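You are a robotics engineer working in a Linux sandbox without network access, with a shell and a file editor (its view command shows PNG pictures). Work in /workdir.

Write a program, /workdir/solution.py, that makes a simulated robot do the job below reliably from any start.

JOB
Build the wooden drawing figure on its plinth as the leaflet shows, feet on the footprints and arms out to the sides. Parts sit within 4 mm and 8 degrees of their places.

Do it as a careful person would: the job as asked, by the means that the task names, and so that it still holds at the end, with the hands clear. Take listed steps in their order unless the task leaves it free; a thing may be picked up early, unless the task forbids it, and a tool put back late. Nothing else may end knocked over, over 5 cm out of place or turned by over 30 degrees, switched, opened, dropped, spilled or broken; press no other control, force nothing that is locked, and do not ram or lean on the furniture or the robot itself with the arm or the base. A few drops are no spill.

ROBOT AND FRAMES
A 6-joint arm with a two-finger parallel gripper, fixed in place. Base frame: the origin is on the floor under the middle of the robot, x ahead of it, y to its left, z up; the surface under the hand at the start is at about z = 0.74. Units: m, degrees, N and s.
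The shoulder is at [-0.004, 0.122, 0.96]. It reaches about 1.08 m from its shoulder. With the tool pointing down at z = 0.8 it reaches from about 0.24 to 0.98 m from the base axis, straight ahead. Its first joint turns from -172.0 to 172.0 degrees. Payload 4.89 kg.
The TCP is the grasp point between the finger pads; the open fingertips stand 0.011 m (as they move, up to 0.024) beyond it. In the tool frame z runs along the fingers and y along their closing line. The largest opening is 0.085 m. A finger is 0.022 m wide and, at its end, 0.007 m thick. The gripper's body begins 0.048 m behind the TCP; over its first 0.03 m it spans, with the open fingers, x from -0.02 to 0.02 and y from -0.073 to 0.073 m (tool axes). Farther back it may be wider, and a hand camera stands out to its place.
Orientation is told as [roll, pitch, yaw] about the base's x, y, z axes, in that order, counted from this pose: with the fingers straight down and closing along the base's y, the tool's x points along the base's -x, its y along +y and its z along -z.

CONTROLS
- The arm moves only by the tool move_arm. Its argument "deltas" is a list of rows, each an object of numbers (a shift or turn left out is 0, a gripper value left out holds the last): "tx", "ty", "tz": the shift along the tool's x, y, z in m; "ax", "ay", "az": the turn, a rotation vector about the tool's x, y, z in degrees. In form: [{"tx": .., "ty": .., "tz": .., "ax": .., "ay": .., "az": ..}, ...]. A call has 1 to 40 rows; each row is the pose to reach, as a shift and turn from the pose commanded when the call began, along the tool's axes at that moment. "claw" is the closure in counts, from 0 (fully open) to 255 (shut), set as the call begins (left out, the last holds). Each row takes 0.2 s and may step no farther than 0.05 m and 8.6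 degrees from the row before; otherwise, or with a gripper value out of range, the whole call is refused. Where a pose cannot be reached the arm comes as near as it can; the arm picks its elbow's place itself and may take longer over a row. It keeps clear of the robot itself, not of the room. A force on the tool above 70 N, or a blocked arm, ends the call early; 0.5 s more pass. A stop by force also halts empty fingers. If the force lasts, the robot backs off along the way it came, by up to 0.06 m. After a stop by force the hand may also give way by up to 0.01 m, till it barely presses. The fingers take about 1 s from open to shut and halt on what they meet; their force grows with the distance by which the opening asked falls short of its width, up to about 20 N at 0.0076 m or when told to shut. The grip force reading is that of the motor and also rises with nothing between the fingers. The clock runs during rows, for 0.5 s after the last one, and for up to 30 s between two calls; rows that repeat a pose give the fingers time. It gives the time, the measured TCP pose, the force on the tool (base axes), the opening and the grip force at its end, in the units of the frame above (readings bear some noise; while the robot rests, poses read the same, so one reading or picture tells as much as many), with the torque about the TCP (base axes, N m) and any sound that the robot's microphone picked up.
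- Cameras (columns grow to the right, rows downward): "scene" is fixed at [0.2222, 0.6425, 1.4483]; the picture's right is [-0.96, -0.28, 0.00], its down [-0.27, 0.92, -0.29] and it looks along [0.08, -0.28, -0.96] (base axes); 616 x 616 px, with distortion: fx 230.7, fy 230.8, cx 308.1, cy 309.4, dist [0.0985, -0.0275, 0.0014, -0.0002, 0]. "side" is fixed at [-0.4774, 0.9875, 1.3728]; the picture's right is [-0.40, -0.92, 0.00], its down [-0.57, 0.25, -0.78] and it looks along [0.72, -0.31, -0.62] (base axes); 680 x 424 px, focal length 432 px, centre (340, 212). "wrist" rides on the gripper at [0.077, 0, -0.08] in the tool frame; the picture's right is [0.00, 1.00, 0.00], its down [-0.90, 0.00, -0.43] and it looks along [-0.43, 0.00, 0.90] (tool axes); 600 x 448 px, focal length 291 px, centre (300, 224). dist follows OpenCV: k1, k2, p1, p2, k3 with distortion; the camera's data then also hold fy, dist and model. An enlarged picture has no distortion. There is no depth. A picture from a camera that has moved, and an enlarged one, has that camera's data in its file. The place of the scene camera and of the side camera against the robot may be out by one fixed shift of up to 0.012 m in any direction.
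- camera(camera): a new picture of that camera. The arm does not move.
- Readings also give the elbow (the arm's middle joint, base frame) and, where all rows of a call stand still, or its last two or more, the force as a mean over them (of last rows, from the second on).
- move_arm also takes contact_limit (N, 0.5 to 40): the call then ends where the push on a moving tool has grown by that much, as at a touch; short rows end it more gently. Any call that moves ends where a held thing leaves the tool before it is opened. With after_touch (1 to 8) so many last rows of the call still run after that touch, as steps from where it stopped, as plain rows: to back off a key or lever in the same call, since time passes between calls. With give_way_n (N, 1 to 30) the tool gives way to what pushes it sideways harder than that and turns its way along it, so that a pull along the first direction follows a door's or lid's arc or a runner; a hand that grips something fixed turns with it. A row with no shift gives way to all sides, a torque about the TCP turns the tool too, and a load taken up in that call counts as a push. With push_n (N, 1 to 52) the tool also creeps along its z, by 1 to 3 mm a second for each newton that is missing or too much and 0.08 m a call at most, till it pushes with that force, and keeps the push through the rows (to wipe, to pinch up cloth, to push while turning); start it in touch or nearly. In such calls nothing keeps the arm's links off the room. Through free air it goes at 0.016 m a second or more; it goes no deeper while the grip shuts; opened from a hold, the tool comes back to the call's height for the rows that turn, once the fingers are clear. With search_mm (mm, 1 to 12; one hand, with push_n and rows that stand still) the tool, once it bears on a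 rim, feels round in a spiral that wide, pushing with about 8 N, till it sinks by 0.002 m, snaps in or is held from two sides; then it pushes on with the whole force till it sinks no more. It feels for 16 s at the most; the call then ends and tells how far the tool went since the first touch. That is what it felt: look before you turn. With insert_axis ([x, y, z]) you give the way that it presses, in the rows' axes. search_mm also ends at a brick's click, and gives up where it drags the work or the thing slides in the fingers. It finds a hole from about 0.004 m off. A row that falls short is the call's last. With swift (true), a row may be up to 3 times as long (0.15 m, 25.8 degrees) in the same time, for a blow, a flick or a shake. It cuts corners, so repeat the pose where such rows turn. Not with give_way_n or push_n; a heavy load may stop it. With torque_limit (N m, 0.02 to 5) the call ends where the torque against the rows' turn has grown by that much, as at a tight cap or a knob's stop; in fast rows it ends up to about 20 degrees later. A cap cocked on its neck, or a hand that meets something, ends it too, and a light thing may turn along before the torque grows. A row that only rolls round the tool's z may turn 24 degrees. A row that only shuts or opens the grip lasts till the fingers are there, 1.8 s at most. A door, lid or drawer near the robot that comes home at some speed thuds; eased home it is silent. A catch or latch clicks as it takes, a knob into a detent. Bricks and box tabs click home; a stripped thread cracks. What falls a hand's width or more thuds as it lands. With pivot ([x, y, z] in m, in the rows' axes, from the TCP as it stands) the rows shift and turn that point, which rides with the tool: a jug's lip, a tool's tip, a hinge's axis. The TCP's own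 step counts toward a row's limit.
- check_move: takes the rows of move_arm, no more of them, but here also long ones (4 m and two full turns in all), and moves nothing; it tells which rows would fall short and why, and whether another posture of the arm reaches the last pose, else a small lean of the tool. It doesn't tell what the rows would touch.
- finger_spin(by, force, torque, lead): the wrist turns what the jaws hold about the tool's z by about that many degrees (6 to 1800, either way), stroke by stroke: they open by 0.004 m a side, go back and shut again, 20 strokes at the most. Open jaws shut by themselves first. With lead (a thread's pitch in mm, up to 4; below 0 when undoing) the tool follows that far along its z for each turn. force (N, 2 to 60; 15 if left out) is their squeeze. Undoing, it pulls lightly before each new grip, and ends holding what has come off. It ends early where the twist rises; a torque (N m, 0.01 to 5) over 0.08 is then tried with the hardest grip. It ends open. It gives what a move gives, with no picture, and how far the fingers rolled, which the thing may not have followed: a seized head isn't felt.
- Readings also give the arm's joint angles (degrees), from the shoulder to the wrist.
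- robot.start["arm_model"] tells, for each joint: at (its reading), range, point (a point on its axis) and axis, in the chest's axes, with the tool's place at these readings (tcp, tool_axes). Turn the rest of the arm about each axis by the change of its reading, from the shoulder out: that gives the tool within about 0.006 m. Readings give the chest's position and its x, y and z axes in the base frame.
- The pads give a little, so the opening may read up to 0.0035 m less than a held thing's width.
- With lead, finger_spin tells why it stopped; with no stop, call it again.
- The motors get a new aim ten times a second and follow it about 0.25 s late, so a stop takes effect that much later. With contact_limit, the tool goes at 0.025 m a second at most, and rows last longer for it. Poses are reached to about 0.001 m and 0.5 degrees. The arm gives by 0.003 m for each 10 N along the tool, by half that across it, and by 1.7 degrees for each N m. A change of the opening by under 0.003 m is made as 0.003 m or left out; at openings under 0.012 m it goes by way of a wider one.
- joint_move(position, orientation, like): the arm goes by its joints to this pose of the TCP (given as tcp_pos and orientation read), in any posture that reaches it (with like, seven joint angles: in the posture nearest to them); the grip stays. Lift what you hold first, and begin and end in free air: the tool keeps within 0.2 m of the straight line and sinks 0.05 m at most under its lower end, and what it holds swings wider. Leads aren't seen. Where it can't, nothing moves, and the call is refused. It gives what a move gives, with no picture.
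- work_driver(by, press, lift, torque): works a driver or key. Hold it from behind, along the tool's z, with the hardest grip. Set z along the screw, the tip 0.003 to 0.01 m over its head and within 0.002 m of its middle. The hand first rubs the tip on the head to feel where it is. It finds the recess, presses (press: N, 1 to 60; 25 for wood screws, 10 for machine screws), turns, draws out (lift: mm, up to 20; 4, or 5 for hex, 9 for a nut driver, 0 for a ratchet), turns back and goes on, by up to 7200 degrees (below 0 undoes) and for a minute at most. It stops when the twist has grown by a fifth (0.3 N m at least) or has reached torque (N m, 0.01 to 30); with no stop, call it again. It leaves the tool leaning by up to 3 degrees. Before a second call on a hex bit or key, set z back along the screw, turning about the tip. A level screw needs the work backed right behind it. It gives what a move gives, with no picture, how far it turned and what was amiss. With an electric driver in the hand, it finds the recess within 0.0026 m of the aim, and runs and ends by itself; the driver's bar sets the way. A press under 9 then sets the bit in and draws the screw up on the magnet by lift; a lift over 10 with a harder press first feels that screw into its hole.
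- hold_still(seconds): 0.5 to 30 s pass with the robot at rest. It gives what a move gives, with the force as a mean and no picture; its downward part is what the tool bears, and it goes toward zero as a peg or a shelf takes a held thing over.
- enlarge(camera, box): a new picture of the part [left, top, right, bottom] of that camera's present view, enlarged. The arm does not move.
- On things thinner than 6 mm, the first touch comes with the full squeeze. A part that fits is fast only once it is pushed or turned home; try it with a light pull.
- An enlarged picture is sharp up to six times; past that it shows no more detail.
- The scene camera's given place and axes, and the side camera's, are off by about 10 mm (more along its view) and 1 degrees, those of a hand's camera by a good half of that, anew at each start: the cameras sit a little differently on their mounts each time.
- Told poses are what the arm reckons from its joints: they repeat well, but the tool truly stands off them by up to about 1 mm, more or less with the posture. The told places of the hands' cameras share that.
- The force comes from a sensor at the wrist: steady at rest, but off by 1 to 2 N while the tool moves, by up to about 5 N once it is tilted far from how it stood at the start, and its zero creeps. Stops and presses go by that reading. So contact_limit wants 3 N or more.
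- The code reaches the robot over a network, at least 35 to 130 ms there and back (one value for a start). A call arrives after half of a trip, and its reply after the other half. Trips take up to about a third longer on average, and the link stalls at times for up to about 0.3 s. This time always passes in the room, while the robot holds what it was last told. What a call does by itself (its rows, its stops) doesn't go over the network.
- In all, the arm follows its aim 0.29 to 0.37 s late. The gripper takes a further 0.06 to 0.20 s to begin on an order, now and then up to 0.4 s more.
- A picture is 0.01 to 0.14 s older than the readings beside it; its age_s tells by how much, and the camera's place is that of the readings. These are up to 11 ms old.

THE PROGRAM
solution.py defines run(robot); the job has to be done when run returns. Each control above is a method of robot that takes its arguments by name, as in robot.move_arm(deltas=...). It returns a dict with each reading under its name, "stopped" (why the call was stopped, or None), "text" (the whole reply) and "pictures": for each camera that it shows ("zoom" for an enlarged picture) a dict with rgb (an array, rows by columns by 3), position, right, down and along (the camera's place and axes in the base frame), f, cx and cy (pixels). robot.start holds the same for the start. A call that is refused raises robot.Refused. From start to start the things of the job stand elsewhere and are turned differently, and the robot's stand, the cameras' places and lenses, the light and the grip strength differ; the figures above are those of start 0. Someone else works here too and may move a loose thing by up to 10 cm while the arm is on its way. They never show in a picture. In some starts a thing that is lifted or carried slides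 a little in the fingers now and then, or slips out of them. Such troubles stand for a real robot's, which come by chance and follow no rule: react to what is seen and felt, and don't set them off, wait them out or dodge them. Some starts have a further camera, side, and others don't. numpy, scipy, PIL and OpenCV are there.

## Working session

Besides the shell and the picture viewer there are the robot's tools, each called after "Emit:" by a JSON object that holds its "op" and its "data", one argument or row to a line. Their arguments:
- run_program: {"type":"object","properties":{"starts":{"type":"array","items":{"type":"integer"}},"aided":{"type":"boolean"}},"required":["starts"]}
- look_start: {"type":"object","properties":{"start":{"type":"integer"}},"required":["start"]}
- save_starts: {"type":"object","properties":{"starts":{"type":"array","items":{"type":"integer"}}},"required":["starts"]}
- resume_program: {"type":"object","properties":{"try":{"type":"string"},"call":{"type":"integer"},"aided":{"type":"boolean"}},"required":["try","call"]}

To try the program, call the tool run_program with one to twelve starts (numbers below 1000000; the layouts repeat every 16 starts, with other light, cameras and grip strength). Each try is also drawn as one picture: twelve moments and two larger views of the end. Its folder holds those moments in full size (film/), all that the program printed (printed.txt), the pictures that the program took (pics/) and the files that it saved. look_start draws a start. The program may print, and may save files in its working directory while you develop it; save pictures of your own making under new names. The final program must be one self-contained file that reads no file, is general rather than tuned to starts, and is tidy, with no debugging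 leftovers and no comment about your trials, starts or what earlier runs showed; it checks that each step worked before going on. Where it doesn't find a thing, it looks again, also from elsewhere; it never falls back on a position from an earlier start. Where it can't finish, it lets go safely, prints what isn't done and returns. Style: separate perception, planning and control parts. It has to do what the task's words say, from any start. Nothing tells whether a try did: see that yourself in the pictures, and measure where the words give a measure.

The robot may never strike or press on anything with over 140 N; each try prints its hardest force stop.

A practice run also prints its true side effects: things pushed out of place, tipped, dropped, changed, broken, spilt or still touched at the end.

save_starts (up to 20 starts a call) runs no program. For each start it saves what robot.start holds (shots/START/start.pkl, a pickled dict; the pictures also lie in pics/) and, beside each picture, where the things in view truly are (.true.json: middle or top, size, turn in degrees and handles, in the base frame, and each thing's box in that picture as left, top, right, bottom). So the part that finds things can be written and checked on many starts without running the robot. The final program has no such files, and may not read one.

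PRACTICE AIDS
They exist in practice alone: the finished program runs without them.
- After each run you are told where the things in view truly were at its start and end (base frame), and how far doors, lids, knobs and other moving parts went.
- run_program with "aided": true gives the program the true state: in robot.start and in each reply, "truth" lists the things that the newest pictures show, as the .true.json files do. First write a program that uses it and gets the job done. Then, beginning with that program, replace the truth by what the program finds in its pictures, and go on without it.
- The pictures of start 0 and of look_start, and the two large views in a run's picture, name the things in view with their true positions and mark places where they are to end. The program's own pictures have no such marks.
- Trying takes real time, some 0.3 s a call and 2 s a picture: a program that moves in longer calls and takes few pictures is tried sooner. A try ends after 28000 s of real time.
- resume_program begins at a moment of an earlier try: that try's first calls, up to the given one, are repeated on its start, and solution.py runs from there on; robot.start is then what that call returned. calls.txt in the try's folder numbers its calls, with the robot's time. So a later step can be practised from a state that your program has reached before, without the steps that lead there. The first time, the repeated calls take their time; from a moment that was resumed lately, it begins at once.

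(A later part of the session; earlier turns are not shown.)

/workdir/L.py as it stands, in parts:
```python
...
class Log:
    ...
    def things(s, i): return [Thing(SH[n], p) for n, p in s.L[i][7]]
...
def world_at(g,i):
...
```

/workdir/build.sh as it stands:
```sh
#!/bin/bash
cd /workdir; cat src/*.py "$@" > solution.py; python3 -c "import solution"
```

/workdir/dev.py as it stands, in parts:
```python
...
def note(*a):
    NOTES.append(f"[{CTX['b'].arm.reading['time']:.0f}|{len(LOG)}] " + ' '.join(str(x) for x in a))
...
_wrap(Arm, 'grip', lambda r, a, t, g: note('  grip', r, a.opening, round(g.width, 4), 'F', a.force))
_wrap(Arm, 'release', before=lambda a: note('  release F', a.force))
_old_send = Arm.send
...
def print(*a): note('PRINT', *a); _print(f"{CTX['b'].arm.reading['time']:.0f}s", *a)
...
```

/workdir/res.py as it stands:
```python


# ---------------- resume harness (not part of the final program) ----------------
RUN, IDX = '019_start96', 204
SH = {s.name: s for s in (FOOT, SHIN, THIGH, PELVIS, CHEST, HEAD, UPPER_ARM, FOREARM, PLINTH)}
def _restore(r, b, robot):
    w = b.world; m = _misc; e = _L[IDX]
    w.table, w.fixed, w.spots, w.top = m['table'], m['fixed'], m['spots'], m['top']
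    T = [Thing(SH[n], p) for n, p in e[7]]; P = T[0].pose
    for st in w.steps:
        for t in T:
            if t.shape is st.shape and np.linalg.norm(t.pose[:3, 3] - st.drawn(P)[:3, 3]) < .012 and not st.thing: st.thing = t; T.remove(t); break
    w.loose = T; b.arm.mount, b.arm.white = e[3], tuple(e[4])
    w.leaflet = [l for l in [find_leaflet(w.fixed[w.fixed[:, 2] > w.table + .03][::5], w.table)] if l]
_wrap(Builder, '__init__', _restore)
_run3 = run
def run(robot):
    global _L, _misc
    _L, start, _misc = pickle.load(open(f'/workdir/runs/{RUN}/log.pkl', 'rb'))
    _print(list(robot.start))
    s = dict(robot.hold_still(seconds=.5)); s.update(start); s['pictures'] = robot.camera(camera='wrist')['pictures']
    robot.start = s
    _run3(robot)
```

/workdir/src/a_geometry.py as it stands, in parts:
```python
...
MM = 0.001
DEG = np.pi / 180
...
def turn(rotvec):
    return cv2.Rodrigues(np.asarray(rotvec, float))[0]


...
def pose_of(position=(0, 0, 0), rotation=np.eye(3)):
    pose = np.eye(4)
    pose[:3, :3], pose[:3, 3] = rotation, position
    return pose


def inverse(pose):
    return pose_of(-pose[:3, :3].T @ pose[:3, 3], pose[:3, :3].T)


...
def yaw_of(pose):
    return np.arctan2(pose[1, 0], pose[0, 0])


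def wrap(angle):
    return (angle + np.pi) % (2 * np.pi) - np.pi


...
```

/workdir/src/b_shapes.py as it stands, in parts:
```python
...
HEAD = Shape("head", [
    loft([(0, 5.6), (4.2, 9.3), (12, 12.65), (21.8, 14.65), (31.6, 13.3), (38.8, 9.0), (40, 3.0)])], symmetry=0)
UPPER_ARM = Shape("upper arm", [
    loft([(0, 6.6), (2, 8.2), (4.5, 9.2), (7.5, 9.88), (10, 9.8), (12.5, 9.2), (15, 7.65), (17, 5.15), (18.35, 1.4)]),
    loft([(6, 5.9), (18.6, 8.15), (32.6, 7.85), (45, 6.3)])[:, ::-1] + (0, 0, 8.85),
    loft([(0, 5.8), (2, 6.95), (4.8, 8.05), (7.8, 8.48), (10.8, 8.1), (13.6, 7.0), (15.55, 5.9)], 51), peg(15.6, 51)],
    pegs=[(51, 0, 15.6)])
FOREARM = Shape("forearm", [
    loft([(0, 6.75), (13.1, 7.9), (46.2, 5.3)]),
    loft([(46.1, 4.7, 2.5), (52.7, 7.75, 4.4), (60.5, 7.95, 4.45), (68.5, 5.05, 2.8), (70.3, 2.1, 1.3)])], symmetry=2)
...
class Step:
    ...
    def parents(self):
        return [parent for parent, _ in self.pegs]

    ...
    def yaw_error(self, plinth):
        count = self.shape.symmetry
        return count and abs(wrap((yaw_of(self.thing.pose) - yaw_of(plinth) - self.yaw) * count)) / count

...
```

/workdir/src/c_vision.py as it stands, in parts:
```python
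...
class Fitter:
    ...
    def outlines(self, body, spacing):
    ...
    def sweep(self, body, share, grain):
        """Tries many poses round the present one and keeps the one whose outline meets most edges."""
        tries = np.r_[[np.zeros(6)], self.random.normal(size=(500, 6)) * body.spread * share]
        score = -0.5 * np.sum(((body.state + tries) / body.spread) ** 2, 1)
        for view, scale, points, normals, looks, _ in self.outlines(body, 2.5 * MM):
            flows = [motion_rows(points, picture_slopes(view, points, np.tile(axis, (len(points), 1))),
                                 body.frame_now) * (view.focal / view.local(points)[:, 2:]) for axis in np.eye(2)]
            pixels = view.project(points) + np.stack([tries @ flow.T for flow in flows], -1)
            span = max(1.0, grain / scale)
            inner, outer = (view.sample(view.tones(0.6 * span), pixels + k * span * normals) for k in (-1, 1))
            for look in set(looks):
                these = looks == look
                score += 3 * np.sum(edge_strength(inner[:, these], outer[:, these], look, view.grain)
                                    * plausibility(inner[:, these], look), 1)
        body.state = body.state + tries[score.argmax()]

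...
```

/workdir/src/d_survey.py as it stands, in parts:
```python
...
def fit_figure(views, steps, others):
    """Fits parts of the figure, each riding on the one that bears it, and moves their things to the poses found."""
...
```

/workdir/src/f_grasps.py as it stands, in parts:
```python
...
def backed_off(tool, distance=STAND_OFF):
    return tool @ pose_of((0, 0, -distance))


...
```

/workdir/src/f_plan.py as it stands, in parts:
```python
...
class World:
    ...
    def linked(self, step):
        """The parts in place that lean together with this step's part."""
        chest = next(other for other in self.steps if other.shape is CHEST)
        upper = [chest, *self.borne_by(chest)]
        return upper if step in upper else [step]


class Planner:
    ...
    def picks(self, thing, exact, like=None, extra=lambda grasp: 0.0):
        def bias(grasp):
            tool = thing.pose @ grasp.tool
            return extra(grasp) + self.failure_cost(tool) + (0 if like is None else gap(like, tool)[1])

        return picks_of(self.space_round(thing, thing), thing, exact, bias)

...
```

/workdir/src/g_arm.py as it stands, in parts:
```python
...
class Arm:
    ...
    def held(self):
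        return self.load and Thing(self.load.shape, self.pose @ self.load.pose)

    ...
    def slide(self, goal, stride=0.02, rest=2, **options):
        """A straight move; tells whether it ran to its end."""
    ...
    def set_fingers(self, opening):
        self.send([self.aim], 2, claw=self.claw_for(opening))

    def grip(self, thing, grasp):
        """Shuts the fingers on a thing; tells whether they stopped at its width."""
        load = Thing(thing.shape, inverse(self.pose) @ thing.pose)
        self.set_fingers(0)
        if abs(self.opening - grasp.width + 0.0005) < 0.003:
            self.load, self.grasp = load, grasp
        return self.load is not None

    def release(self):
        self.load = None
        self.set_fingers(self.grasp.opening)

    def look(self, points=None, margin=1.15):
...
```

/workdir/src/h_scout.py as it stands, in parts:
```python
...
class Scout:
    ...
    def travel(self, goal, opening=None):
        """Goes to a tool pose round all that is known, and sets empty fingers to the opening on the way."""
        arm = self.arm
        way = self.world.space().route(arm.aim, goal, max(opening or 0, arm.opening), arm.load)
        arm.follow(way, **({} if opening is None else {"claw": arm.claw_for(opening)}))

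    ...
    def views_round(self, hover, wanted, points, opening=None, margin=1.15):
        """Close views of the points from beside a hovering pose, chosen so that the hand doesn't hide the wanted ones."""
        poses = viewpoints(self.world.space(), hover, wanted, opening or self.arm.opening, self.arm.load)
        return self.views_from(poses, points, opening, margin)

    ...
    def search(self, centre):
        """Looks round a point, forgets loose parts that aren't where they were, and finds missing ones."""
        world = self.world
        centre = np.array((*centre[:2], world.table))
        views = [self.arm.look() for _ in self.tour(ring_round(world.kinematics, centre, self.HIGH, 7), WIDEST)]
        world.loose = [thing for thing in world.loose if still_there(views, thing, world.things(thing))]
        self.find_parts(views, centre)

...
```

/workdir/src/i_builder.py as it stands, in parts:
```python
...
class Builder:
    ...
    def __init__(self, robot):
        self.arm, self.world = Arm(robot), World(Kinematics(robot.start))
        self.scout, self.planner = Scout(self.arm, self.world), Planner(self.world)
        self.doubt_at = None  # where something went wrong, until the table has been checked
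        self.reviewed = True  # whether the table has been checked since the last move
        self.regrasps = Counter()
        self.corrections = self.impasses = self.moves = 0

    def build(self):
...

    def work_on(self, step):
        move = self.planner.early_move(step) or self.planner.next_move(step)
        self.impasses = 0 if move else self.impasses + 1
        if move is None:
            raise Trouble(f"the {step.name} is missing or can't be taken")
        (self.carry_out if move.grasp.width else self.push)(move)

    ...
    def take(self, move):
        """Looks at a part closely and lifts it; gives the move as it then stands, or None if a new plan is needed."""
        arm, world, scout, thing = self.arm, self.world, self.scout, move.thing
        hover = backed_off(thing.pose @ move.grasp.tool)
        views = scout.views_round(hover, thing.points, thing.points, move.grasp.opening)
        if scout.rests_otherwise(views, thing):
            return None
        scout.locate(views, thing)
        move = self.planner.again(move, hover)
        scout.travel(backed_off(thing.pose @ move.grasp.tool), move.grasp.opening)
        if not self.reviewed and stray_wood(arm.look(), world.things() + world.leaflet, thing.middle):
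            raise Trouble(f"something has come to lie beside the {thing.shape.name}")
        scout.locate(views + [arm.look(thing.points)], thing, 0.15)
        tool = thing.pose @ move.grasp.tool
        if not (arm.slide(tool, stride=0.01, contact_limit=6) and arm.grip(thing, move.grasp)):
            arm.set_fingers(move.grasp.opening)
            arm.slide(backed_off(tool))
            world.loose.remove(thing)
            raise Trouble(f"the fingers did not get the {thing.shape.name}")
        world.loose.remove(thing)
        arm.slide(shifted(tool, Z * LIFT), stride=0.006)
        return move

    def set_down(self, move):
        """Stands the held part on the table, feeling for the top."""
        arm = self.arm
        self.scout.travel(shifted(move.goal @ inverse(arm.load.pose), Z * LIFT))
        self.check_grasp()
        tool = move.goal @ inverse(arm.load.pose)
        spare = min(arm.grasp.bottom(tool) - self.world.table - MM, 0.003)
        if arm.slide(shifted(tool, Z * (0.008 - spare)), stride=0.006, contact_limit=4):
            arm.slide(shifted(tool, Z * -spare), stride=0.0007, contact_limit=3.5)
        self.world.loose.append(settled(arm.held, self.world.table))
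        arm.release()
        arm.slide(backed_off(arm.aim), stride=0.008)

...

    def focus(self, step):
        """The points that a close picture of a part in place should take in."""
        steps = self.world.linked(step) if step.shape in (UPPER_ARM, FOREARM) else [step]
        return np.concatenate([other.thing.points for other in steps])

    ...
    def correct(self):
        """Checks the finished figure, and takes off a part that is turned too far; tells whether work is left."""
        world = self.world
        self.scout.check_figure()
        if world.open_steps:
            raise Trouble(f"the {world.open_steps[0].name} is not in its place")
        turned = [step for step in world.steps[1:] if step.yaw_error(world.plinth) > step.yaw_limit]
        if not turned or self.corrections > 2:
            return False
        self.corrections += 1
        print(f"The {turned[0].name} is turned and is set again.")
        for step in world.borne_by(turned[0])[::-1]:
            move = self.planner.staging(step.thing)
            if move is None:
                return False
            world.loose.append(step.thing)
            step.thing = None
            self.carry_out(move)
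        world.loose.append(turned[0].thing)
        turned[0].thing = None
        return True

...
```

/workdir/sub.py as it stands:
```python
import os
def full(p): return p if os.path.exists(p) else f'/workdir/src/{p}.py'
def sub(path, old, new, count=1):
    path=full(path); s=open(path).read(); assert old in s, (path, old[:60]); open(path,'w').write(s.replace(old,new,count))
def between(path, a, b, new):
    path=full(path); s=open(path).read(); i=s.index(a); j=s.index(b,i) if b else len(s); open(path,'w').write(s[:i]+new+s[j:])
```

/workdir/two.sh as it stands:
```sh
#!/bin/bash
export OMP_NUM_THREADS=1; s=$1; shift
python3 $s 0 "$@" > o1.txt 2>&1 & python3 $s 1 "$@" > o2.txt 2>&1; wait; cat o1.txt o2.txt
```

```bash
cd /workdir && python3 - <<'E'
from sub import *
sub('b_shapes',"return count and abs(wrap((yaw_of(self.thing.pose) - yaw_of(plinth) - self.yaw) * count)) / count","return count and wrap((yaw_of(self.thing.pose) - yaw_of(plinth) - self.yaw) * count) / count")
sub('i_builder',"if step.yaw_error(world.plinth) > step.yaw_limit]","if abs(step.yaw_error(world.plinth)) > step.yaw_limit]")
sub('i_builder','''        self.regrasps = Counter()
''','''        self.regrasps = Counter()
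        self.trued = []  # the upper arms whose bearing has been seen to
''')
sub('i_builder','''    def work_on(self, step):
''','''    def work_on(self, step):
        if step.shape is FOREARM and step.parents[0].thing not in self.trued:
            self.trued.append(step.parents[0].thing)
            self.true_up(step.parents[0])
''')
sub('i_builder','''    def focus(self, step):
''','''    def true_up(self, step):
        """Looks at an upper arm, and turns it on its peg until it points straight out."""
        arm, world, thing = self.arm, self.world, step.thing
        for _, grasp in self.planner.picks(thing, True)[:1] * 3:
            views = self.scout.views_round(backed_off(thing.pose @ grasp.tool), thing.points, self.focus(step),
                                           grasp.opening)
            seen = fit_figure(views, world.linked(step), world.things())[step].seen
            error, tool, hinge = step.yaw_error(world.plinth), thing.pose @ grasp.tool, pose_of(step.socket)
            if not seen or abs(error) < 2 * DEG:
                return
            self.scout.travel(backed_off(tool), grasp.opening)
            if arm.slide(tool, stride=0.01, contact_limit=4) and arm.grip(thing, grasp):
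                arm.slide(hinge @ pose_of(rotation=turn(Z * -error)) @ inverse(hinge) @ tool, contact_limit=4)
                thing.pose = arm.held.pose
            arm.release(grasp)
            arm.slide(backed_off(arm.aim), stride=0.01)

    def focus(self, step):
''')
sub('g_arm','''    def release(self):
        self.load = None
        self.set_fingers(self.grasp.opening)
''','''    def release(self, grasp):
        self.load = None
        self.set_fingers(grasp.opening)
''')
sub('i_builder',"        arm.release()\n        arm.slide(backed_off(arm.aim), stride=0.008)","        arm.release(arm.grasp)\n        arm.slide(backed_off(arm.aim), stride=0.008)")
sub('i_builder',"        arm.release()\n","        arm.release(arm.grasp)\n")
sub('i_builder',"            arm.set_fingers(move.grasp.opening)\n","            arm.release(move.grasp)\n")
sub('c_vision','''        for view, scale, points, normals, looks, _ in self.outlines(body, 2.5 * MM):
''','''        stiff = [each for each in self.bodies if each.parent is body and each.spread[3] < body.spread[3] / 2]
        for view, scale, points, normals, looks, _ in (found for each in [body, *stiff]
                                                       for found in self.outlines(each, 2.5 * MM)):
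''')
sub('dev.py',"before=lambda a: note('  release F'","before=lambda a, g: note('  release F'")
E
cat > e7.py <<'E'
from L import *
import re,os
runs=sorted(os.path.dirname(f).split('/')[-1] for f in glob.glob('/workdir/runs/02[123]*/notes.txt'))
for r in runs[int(sys.argv[1])::2]:
    g=Log(r)
    for l in open(f'runs/{r}/notes.txt'):
        m=re.search(r'fig \[(\d+), (\d+)\] head state.* ([\d.]+) (\d+)$',l)
        if not m or int(m[4])<200: continue
        ii=[int(m[1]),int(m[2])]; w=world_at(g,ii[0]); st=[s for s in w.steps if s.shape is HEAD][0]
        B=fit_figure([g.view(i) for i in ii],w.linked(st),w.things())
        print(r,ii,'was',m[3],[(s.name,round(b.support,2),round(b.presence,2),(b.state[3:]/DEG).round(1)) for s,b in B.items()])
E
./two.sh e7.py
```

```text
021_start112 [182, 183] was 0.93 [('chest', np.float64(0.94), np.float64(0.97), array([-0. , -0. ,  0.1])), ('head', np.float64(0.94), np.float64(0.98), array([-0.4,  0.3, -0. ]))]
021_start122 [145, 146] was 0.89 [('chest', np.float64(0.89), np.float64(0.97), array([-0. , -0.4, -0.1])), ('head', np.float64(0.9), np.float64(0.97), array([-0., -0.,  0.]))]
022_start113 [146, 147] was 0.83 [('chest', np.float64(0.92), np.float64(0.97), array([0.5, 0.3, 0.2])), ('head', np.float64(0.83), np.float64(0.96), array([-0.6, -0.2,  0. ]))]
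022_start116 [148, 149] was 0.94 [('chest', np.float64(0.86), np.float64(0.96), array([ 0.1,  0.2, -0.1])), ('head', np.float64(0.95), np.float64(0.99), array([-0.3,  0.3,  0. ]))]
023_start114 [140, 141] was 0.86 [('chest', np.float64(0.84), np.float64(0.95), array([-0.2,  0.3, -0. ])), ('head', np.float64(0.86), np.float64(0.98), array([-0.2, -0.5, -0. ]))]
023_start119 [156, 157] was 0.16 [('chest', np.float64(0.94), np.float64(0.96), array([0.2, 0.4, 0.1])), ('head', np.float64(0.94), np.float64(0.96), array([-0.3, -0.3,  0. ]))]
023_start121 [164, 165] was 0.9 [('chest', np.float64(0.9), np.float64(0.93), array([ 0.3, -0.1, -0.3])), ('head', np.float64(0.9), np.float64(0.92), array([-0.3, -0.1, -0. ]))]
021_start118 [196, 197] was 0.95 [('chest', np.float64(0.85), np.float64(0.93), array([ 0.4,  0.4, -0. ])), ('head', np.float64(0.94), np.float64(0.96), array([-0.3, -0.5,  0. ]))]
021_start124 [140, 141] was 0.99 [('chest', np.float64(0.95), np.float64(0.97), array([ 0.2,  0.3, -0.2])), ('head', np.float64(0.99), np.float64(0.99), array([ 0.2, -0.1, -0. ]))]
022_start115 [178, 179] was 0.61 [('chest', np.float64(0.88), np.float64(0.96), array([-0. , -0.5,  0. ])), ('head', np.float64(0.89), np.float64(1.0), array([ 0.5,  0.3, -0. ]))]
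022_start140 [178, 179] was 0.27 [('chest', np.float64(0.91), np.float64(0.96), array([ 0.4, -0.2, -0.2])), ('head', np.float64(0.92), np.float64(0.96), array([-0.3,  0.4,  0. ]))]
023_start117 [145, 146] was 0.96 [('chest', np.float64(0.9), np.float64(0.94), array([ 0.3,  0.3, -0. ])), ('head', np.float64(0.97), np.float64(0.99), array([-0.3, -0.3,  0. ]))]
023_start120 [146, 147] was 0.98 [('chest', np.float64(0.82), np.float64(0.96), array([ 0.3, -0.1, -0.2])), ('head', np.float64(0.99), np.float64(1.0), array([-0.9, -0.3,  0. ]))]
023_start120 [164, 165] was 0.43 [('chest', np.float64(0.77), np.float64(0.97), array([ 4.7,  0.2, -0.3])), ('head', np.float64(0.87), np.float64(0.98), array([ 0.5, -0.7, -0. ])), ('right upper arm', np.float64(0.0), np.float64(0.0), array([0., 0., 0.])), ('left upper arm', np.float64(0.73), np.float64(0.98), array([ 5.4,  1.1, -0.3]))]
```

```bash
cd /workdir && awk '$2>518 && $2<530' runs/023_start120/calls.txt; sed -i "s/^RUN, IDX = .*/RUN, IDX = '023_start120', 148/" res.py && cat > skew.py <<'E'


# ---------------- rehearsal: upper arms set on askew ----------------
_fit_on = Builder.fit_on
def _skewed(b, move):
    if move.step.shape is UPPER_ARM:
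        move = replace(move, goal=move.goal @ pose_of(rotation=turn(Z * (5 if move.step.yaw else -7) * DEG)))
    return _fit_on(b, move)
Builder.fit_on = _skewed
E
./build.sh dev.py res.py skew.py
```

```text
303 518.9 s move_arm
304 520.4 s move_arm
305 522.7 s move_arm
306 524.5 s move_arm
307 524.6 s enlarge
308 526.3 s move_arm
309 526.4 s enlarge
```

Emit:
{"op": "resume_program", "data": {
  "try": "023_start120",
  "call": 309
}}

```text
start 120: the program ran to its end; ended at 4246 s after 1864 calls; force stops 0; side effects: figure head on the floor; figure upper arm on the floor; figure forearm on the floor; picture: runs/024_start120/film.png
truly, at the start (base frame, m): wooden foot middle [0.613, 0.681, 0.757], turned 5.0 degrees; wooden foot middle [0.788, 0.486, 0.757], turned 164.0 degrees; wooden shin middle [0.748, 0.344, 0.775], turned -89.0 degrees; wooden shin middle [0.478, 0.49, 0.775], turned -129.0 degrees; wooden thigh middle [0.77, 0.248, 0.779], turned -141.0 degrees; wooden thigh middle [0.652, 0.083, 0.779], turned 38.0 degrees; wooden pelvis middle [0.536, 0.351, 0.767], turned 63.0 degrees; wooden chest middle [0.398, 0.623, 0.779], turned -166.0 degrees; wooden head middle [0.679, 0.255, 0.772], turned 130.0 degrees; wooden upper arm middle [0.464, 0.423, 0.753], turned 15.0 degrees; wooden upper arm middle [0.591, 0.606, 0.753], turned 41.0 degrees; wooden forearm middle [0.635, 0.199, 0.787], turned -92.0 degrees; wooden forearm middle [0.693, 0.143, 0.787], turned -92.0 degrees; peg board middle [0.666, 0.224, 0.751], turned -92.0 degrees
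truly, at the end (base frame, m): wooden foot middle [0.545, 0.325, 0.757], turned 89.0 degrees; wooden foot middle [0.599, 0.445, 0.775], turned -94.0 degrees; wooden shin middle [0.558, 0.447, 0.76], turned -101.0 degrees; wooden shin middle [0.535, 0.325, 0.798], turned 7.0 degrees; wooden thigh middle [0.469, 0.502, 0.752], turned 120.0 degrees; wooden thigh middle [0.487, 0.456, 0.751], turned 96.0 degrees; wooden pelvis middle [0.324, 0.31, 0.754], turned 0.0 degrees; wooden chest middle [0.317, 0.4, 0.766], turned -8.0 degrees; wooden head middle [0.21, 0.784, 0.014], turned 170.0 degrees; wooden upper arm middle [0.18, 0.731, 0.013], turned 89.0 degrees; wooden upper arm middle [0.307, 0.428, 0.75], turned 22.0 degrees; wooden forearm middle [0.413, 0.353, 0.746], turned 20.0 degrees; wooden forearm middle [0.499, 0.198, 0.006], turned 47.0 degrees; peg board middle [0.666, 0.223, 0.751], turned -92.0 degrees
['stopped', 'text', 'time', 'tcp_pos', 'orientation', 'contact_force', 'ft_torque', 'opening', 'grasp_force', 'joint angles', 'elbow', 'chest position', 'chest axes', '5.18 times; it has an f, cx and cy of its own', 'pictures', 'arm_model']
787s The right upper arm is turned and is set again.
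859s Trouble: the peg for the right upper arm is not where it was.
1018s Trouble: the chest slipped out of the fingers.
1436s Trouble: the upper arm is not where it was.
1568s Trouble: the upper arm is not where it was.
1720s Trouble: the upper arm is not where it was.
1860s Trouble: the upper arm is not where it was.
2006s Trouble: the upper arm is not where it was.
2153s Trouble: the upper arm is not where it was.
2365s Trouble: the right forearm may not sit on its peg.
2952s Trouble: the foot is not where it was.
3323s Trouble: the foot is not where it was.
3561s Trouble: the foot is not where it was.
3908s Trouble: the foot is not where it was.
4239s Trouble: the foot is not where it was.
4246s Not done: right foot, left foot, right shin, left shin, right thigh, left thigh, pelvis, chest, head, right upper arm, left upper arm, right forearm, left forearm
```

```bash
cd /workdir; grep -v "head state\|locate" runs/024_start120/notes.txt | cut -c1-175 | awk -F'[[|]' '$2<1030' | grep -v " 0.0 0$"
```

```text
[528|0] ===== right upper arm [0.46 0.42 0.75] cost 0.55 lean 0 -> 0 w 0.016100000000000003 to [0.65 0.5  0.99]
[547|3]   grip True 0.016 0.0161 F [ 0.07 -0.11  0.74]
[570|5]   fig [3, 4] chest state [ 0.02  0.45 -0.53] off [ 0.1  -0.17  0.1 ] rv [ 0.65  0.02 -0.85] 0.81 374
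[573|6]   held 5 [-0.08 -0.3  -0.14] rv [ 0.17 -0.15  0.34] 0.87 144
[578|6]   INSERT err [-0.35 -0.21 -0.07] dF tool [ 0.56  0.15 -0.73]
[578|6]   release F [0.05 0.28 0.89]
[585|8]   fig [6, 7] chest state [ 0.04 -0.21  0.03] off [ 0.3  -0.13  0.66] rv [-0.18 -4.35  0.2 ] 0.69 218
[585|8]   fig [6, 7] right upper arm state [ 0.05 -0.4   0.34] off [ 2.04  0.09 -1.81] rv [ 0.84 10.09  6.3 ] 0.68 423
[585|8] ===== left upper arm [0.59 0.61 0.75] cost 3.40 lean 10 -> 14 w 0.016100000000000003 to [0.65 0.43 0.99]
[603|12]   grip True 0.016 0.0161 F [-0.39  0.14  0.68]
[617|14]   fig [12, 13] chest state [-0.29  0.09 -0.31] off [ 0.21 -0.42  0.32] rv [ 0.23 -5.13 -0.41] 0.91 366
[620|15]   held 14 [ 0.06 -0.6   0.13] rv [ 0.71  0.08 -0.6 ] 0.63 139
[624|15]   INSERT err [-0.25 -0.18  0.  ] dF tool [-0.66  0.43 -0.21]
[624|15]   release F [ 0.35 -1.21  1.15]
[631|17]   fig [15, 16] chest state [ 0.26  0.4  -0.12] off [-0.19 -0.16  0.51] rv [-0.33 -0.24 -0.68] 0.83 252
[631|17]   fig [15, 16] left upper arm state [ 0.18  0.1  -0.01] off [-0.45 -0.19  0.66] rv [-0.83  5.33 -7.98] 0.78 359
[641|19]   fig [17, 18] chest state [ 0.26 -1.14  0.07] off [0.95 0.1  0.7 ] rv [-0.19  0.22  0.21] 0.75 334
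[641|19]   fig [17, 18] right upper arm state [ 0.26 -0.44 -0.05] off [-1.53 -0.35  0.79] rv [0.98 5.83 6.34] 0.58 386
[641|19]   fig [17, 18] left upper arm state [-0.13  0.21  0.  ] off [0.89 0.21 0.57] rv [ 0.58  4.25 -7.12] 0.97 24
[648|19]   grip True 0.0155 0.0161 F [-0.1  -0.06  0.8 ]
[650|19]   release F [ 0.07 -0.55  0.51]
[657|21]   fig [19, 20] chest state [-0.06  0.11 -0.36] off [0.84 0.04 0.27] rv [ 0.13  0.23 -2.  ] 0.72 331
[657|21]   fig [19, 20] right upper arm state [ 0.2  -0.08 -0.04] off [-1.1  -1.41  0.38] rv [0.56 5.52 0.89] 0.61 387
[657|21]   fig [19, 20] left upper arm state [ 0.11  0.09 -0.03] off [ 0.88 -1.19  0.09] rv [ 0.78  3.79 -9.26] 0.98 29
[657|21] ===== right forearm [0.69 0.14 0.78] cost 1.31 lean 10 -> 4 w 0.009000000000000001 to [0.65 0.55 1.  ]
[681|25]   grip True 0.0084 0.009 F [-0.11  0.19  0.42]
[696|27]   fig [25, 26] chest state [-0.    0.39 -0.09] off [0.45 0.04 0.54] rv [-0.01  0.38 -2.34] 0.87 174
[696|27]   fig [25, 26] right upper arm state [-0.15 -0.18  0.18] off [-0.91 -1.35  0.96] rv [1.22 5.74 0.91] 0.81 409
[698|28]   held 27 [ 0.07 -0.18  0.13] rv [0.17 0.06 0.01] 0.88 67
[702|28]   INSERT err [-0.33  0.24 -0.11] dF tool [-0.16 -0.2   0.15]
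[702|28]   release F [-0.06 -0.28  0.29]
[709|30]   fig [28, 29] chest state [-0.2  -0.2  -0.07] off [ 0.65 -0.17  0.56] rv [ 0.02 -0.19 -2.18] 0.8 262
[709|30]   fig [28, 29] right upper arm state [ 0.03 -0.17  0.15] off [-0.72 -1.22  0.59] rv [1.34 4.22 1.23] 0.76 308
[709|30]   fig [28, 29] left upper arm state [0. 0. 0.] off [ 0.5  -1.55  0.68] rv [ 0.71  3.36 -9.44] 1.0 16
[709|30]   fig [28, 29] right forearm state [ 0.11  0.42 -0.15] off [-0.71  0.55 -3.33] rv [-1.21 -7.09 -2.2 ] 0.57 214
[714|32]   fig [30, 31] chest state [-0.27  0.22  0.01] off [ 0.43 -0.44  0.64] rv [-0.6  -0.39 -2.25] 0.87 261
[714|32]   fig [30, 31] left upper arm state [-0.19  0.38 -0.1 ] off [-0.23 -1.65  0.78] rv [-1.59  5.19 -9.41] 0.68 388
[721|32]   grip True 0.016 0.0161 F [ 0.26 -0.89  0.82]
[722|32]   release F [0.15 0.21 0.28]
[730|34]   fig [32, 33] chest state [-0.22  0.66 -0.88] off [-0.23 -0.66 -0.25] rv [ 0.02 -0.4   1.34] 0.86 275
[730|34]   fig [32, 33] left upper arm state [0.01 0.24 0.12] off [-0.74  0.16  0.11] rv [-1.06  4.79 -1.39] 0.74 391
[730|34] ===== left forearm [0.64 0.2  0.78] cost 0.12 lean 0 -> 4 w 0.009000000000000001 to [0.65 0.37 1.  ]
[747|38]   grip True 0.0084 0.009 F [ 0.05 -0.35  1.12]
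[762|40]   fig [38, 39] chest state [ 0.08 -0.41 -0.13] off [ 0.17 -0.58  0.5 ] rv [0.2  0.03 1.55] 0.8 195
[762|40]   fig [38, 39] left upper arm state [-0.08  0.31  0.2 ] off [-0.12  0.18  0.68] rv [-1.54  5.3  -1.56] 0.77 419
[764|41]   held 40 [-0.03  0.27  0.06] rv [ 0.28 -0.22  0.18] 0.89 80
[768|41]   INSERT err [0.58 0.13 0.3 ] dF tool [-0.15 -0.65 -0.37]
[768|41]   release F [ 0.57 -0.17  0.72]
[776|43]   fig [41, 42] chest state [-0.15  0.19 -0.19] off [-0.02 -0.73  0.44] rv [0.39 0.   1.09] 0.65 346
[776|43]   fig [41, 42] right upper arm state [0. 0. 0.] off [0.01 1.66 0.44] rv [0.85 4.07 4.49] 0.0 3
[776|43]   fig [41, 42] left upper arm state [0.   0.38 0.1 ] off [-0.4  -0.29  0.54] rv [-1.31  6.28 -0.94] 0.71 305
[776|43]   fig [41, 42] left forearm state [-0.02 -0.44 -0.23] off [ 1.43 -0.86 -5.36] rv [-0.2   6.44  0.92] 0.67 224
[787|46]   fig [43, 44, 45] chest state [ 0.08 -0.33 -1.28] off [ 0.32 -0.65 -0.65] rv [ 0.3  -0.25  1.35] 0.72 630
[787|46]   fig [43, 44, 45] right upper arm state [ 0.26 -0.14  0.19] off [-0.3   1.43 -0.62] rv [-1.67  5.36  5.37] 0.84 462
[787|46]   fig [43, 44, 45] left upper arm state [-0.1   0.17 -0.06] off [-0.02 -0.1  -0.55] rv [1.27 5.54 0.17] 0.62 459
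[787|46]   fig [43, 44, 45] right forearm state [-0.44 -0.08 -0.24] off [-0.6  -7.08 -5.78] rv [ 0.64 -6.54 -2.49] 0.71 386
[787|46]   fig [43, 44, 45] left forearm state [-0.13 -0.06 -0.2 ] off [ 1.31 -0.35 -5.75] rv [0.7  6.23 5.62] 0.62 368
[787|46] PRINT The right upper arm is turned and is set again.
[787|46] ===== stage forearm [0.64 0.55 1.03] cost 0.85 lean 0 -> 6 w 0.009000000000000001 to [0.52 0.59 0.74]
[812|50]   grip True 0.0084 0.009 F [ 0.11 -0.61  0.64]
[822|51]   held 50 [-0.05 -0.18  0.11] rv [-0.11 -0.38 -1.06] 0.95 70
[828|51]   STOP stopped in row 11: the force on the tool changed by as much  [] 0.0084 [521.5 585.2 811.5] [0.6 0.  0.9]
[828|51]   release F [0.6 0.  0.9]
[832|51] ===== right upper arm [0.65 0.52 1.  ] cost 0.41 lean 1 -> 5 w 0.016100000000000003 to [0.65 0.5  0.99]
[850|55]   grip True 0.0155 0.0161 F [-0.29 -0.06  1.02]
[859|57]   fig [55, 56] chest state [0. 0. 0.] off [ 0.32 -0.65  0.63] rv [ 0.3  -0.25  1.35] 0.19 334
[859|57] PRINT Trouble: the peg for the right upper arm is not where it was.
[866|58]   SLID 57 [0.16 0.67 0.03] rv [ 2.59 -6.41  0.92] 0.93 124
[869|58]   STOP stopped in row 4: the force on the tool changed by as much a [] 0.0155 [519.3 323.5 784.3] [0.  0.3 0.6]
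[869|58]   release F [0.  0.3 0.6]
[873|58] REVIEW [0.58 0.51 1.05]
[895|63]   fig [60, 61, 62] chest state [0. 0. 0.] off [ 0.32 -0.65  0.63] rv [ 0.3  -0.25  1.35] 0.06 817
[895|63]   fig [60, 61, 62] left upper arm state [0. 0. 0.] off [0.15 0.01 0.79] rv [1.27 5.54 0.17] 0.01 443
[895|63]   fig [60, 61, 62] left forearm state [0. 0. 0.] off [ 1.41 -0.14 -4.21] rv [0.7  6.23 5.62] 0.06 450
[908|66]   fig [63, 64, 65] pelvis state [ 0.53 -0.67 -1.28] off [-0.16  0.2  -0.13] rv [-0.09 -0.09  1.41] 0.92 680
[908|66] search [0.64 0.46 0.74]
[932|73] gone upper arm [0.52 0.33 0.75]
[952|82] ident [74, 78, 80] [0.51 0.25] chest~:0.47
[952|82] ident [73, 79, 81] [0.46 0.29] head~:0.45 upper arm~:0.14
[952|82] ident [75, 76, 77] [0.47 0.21] upper arm~:0.48 forearm~:0.21 head~:0.12
[952|82] found ['chest~', 'head~', 'upper arm~']
[978|88] ident [82, 85, 86] [0.52 0.31] upper arm~:0.72 forearm~:0.28
[978|88] ident [83, 84, 87] [0.43 0.19] forearm~:0.63 upper arm~:0.19
[978|88] found ['upper arm~', 'forearm~']
[978|88] found []
[978|88] ===== stage chest [0.51 0.25 0.76] cost 3.37 lean 10 -> 10 w 0.044 to [0.55 0.28 0.75]
[1008|91]   grip True 0.0451 0.044 F [ 0.21 -0.74  1.28]
[1015|92]   SLID 91 [ 0.52 -1.81  8.17] rv [-2.69 11.29  0.46] 0.43 438
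[1018|92]   STOP stopped in row 7: the force on the tool changed by as much a [] 0.0 [562.5 228.2 780.5] [ 0.1  -1.58  6.36]
[1018|92] PRINT Trouble: the chest slipped out of the fingers.
[1018|92] REVIEW [0.56 0.23 0.78]
```

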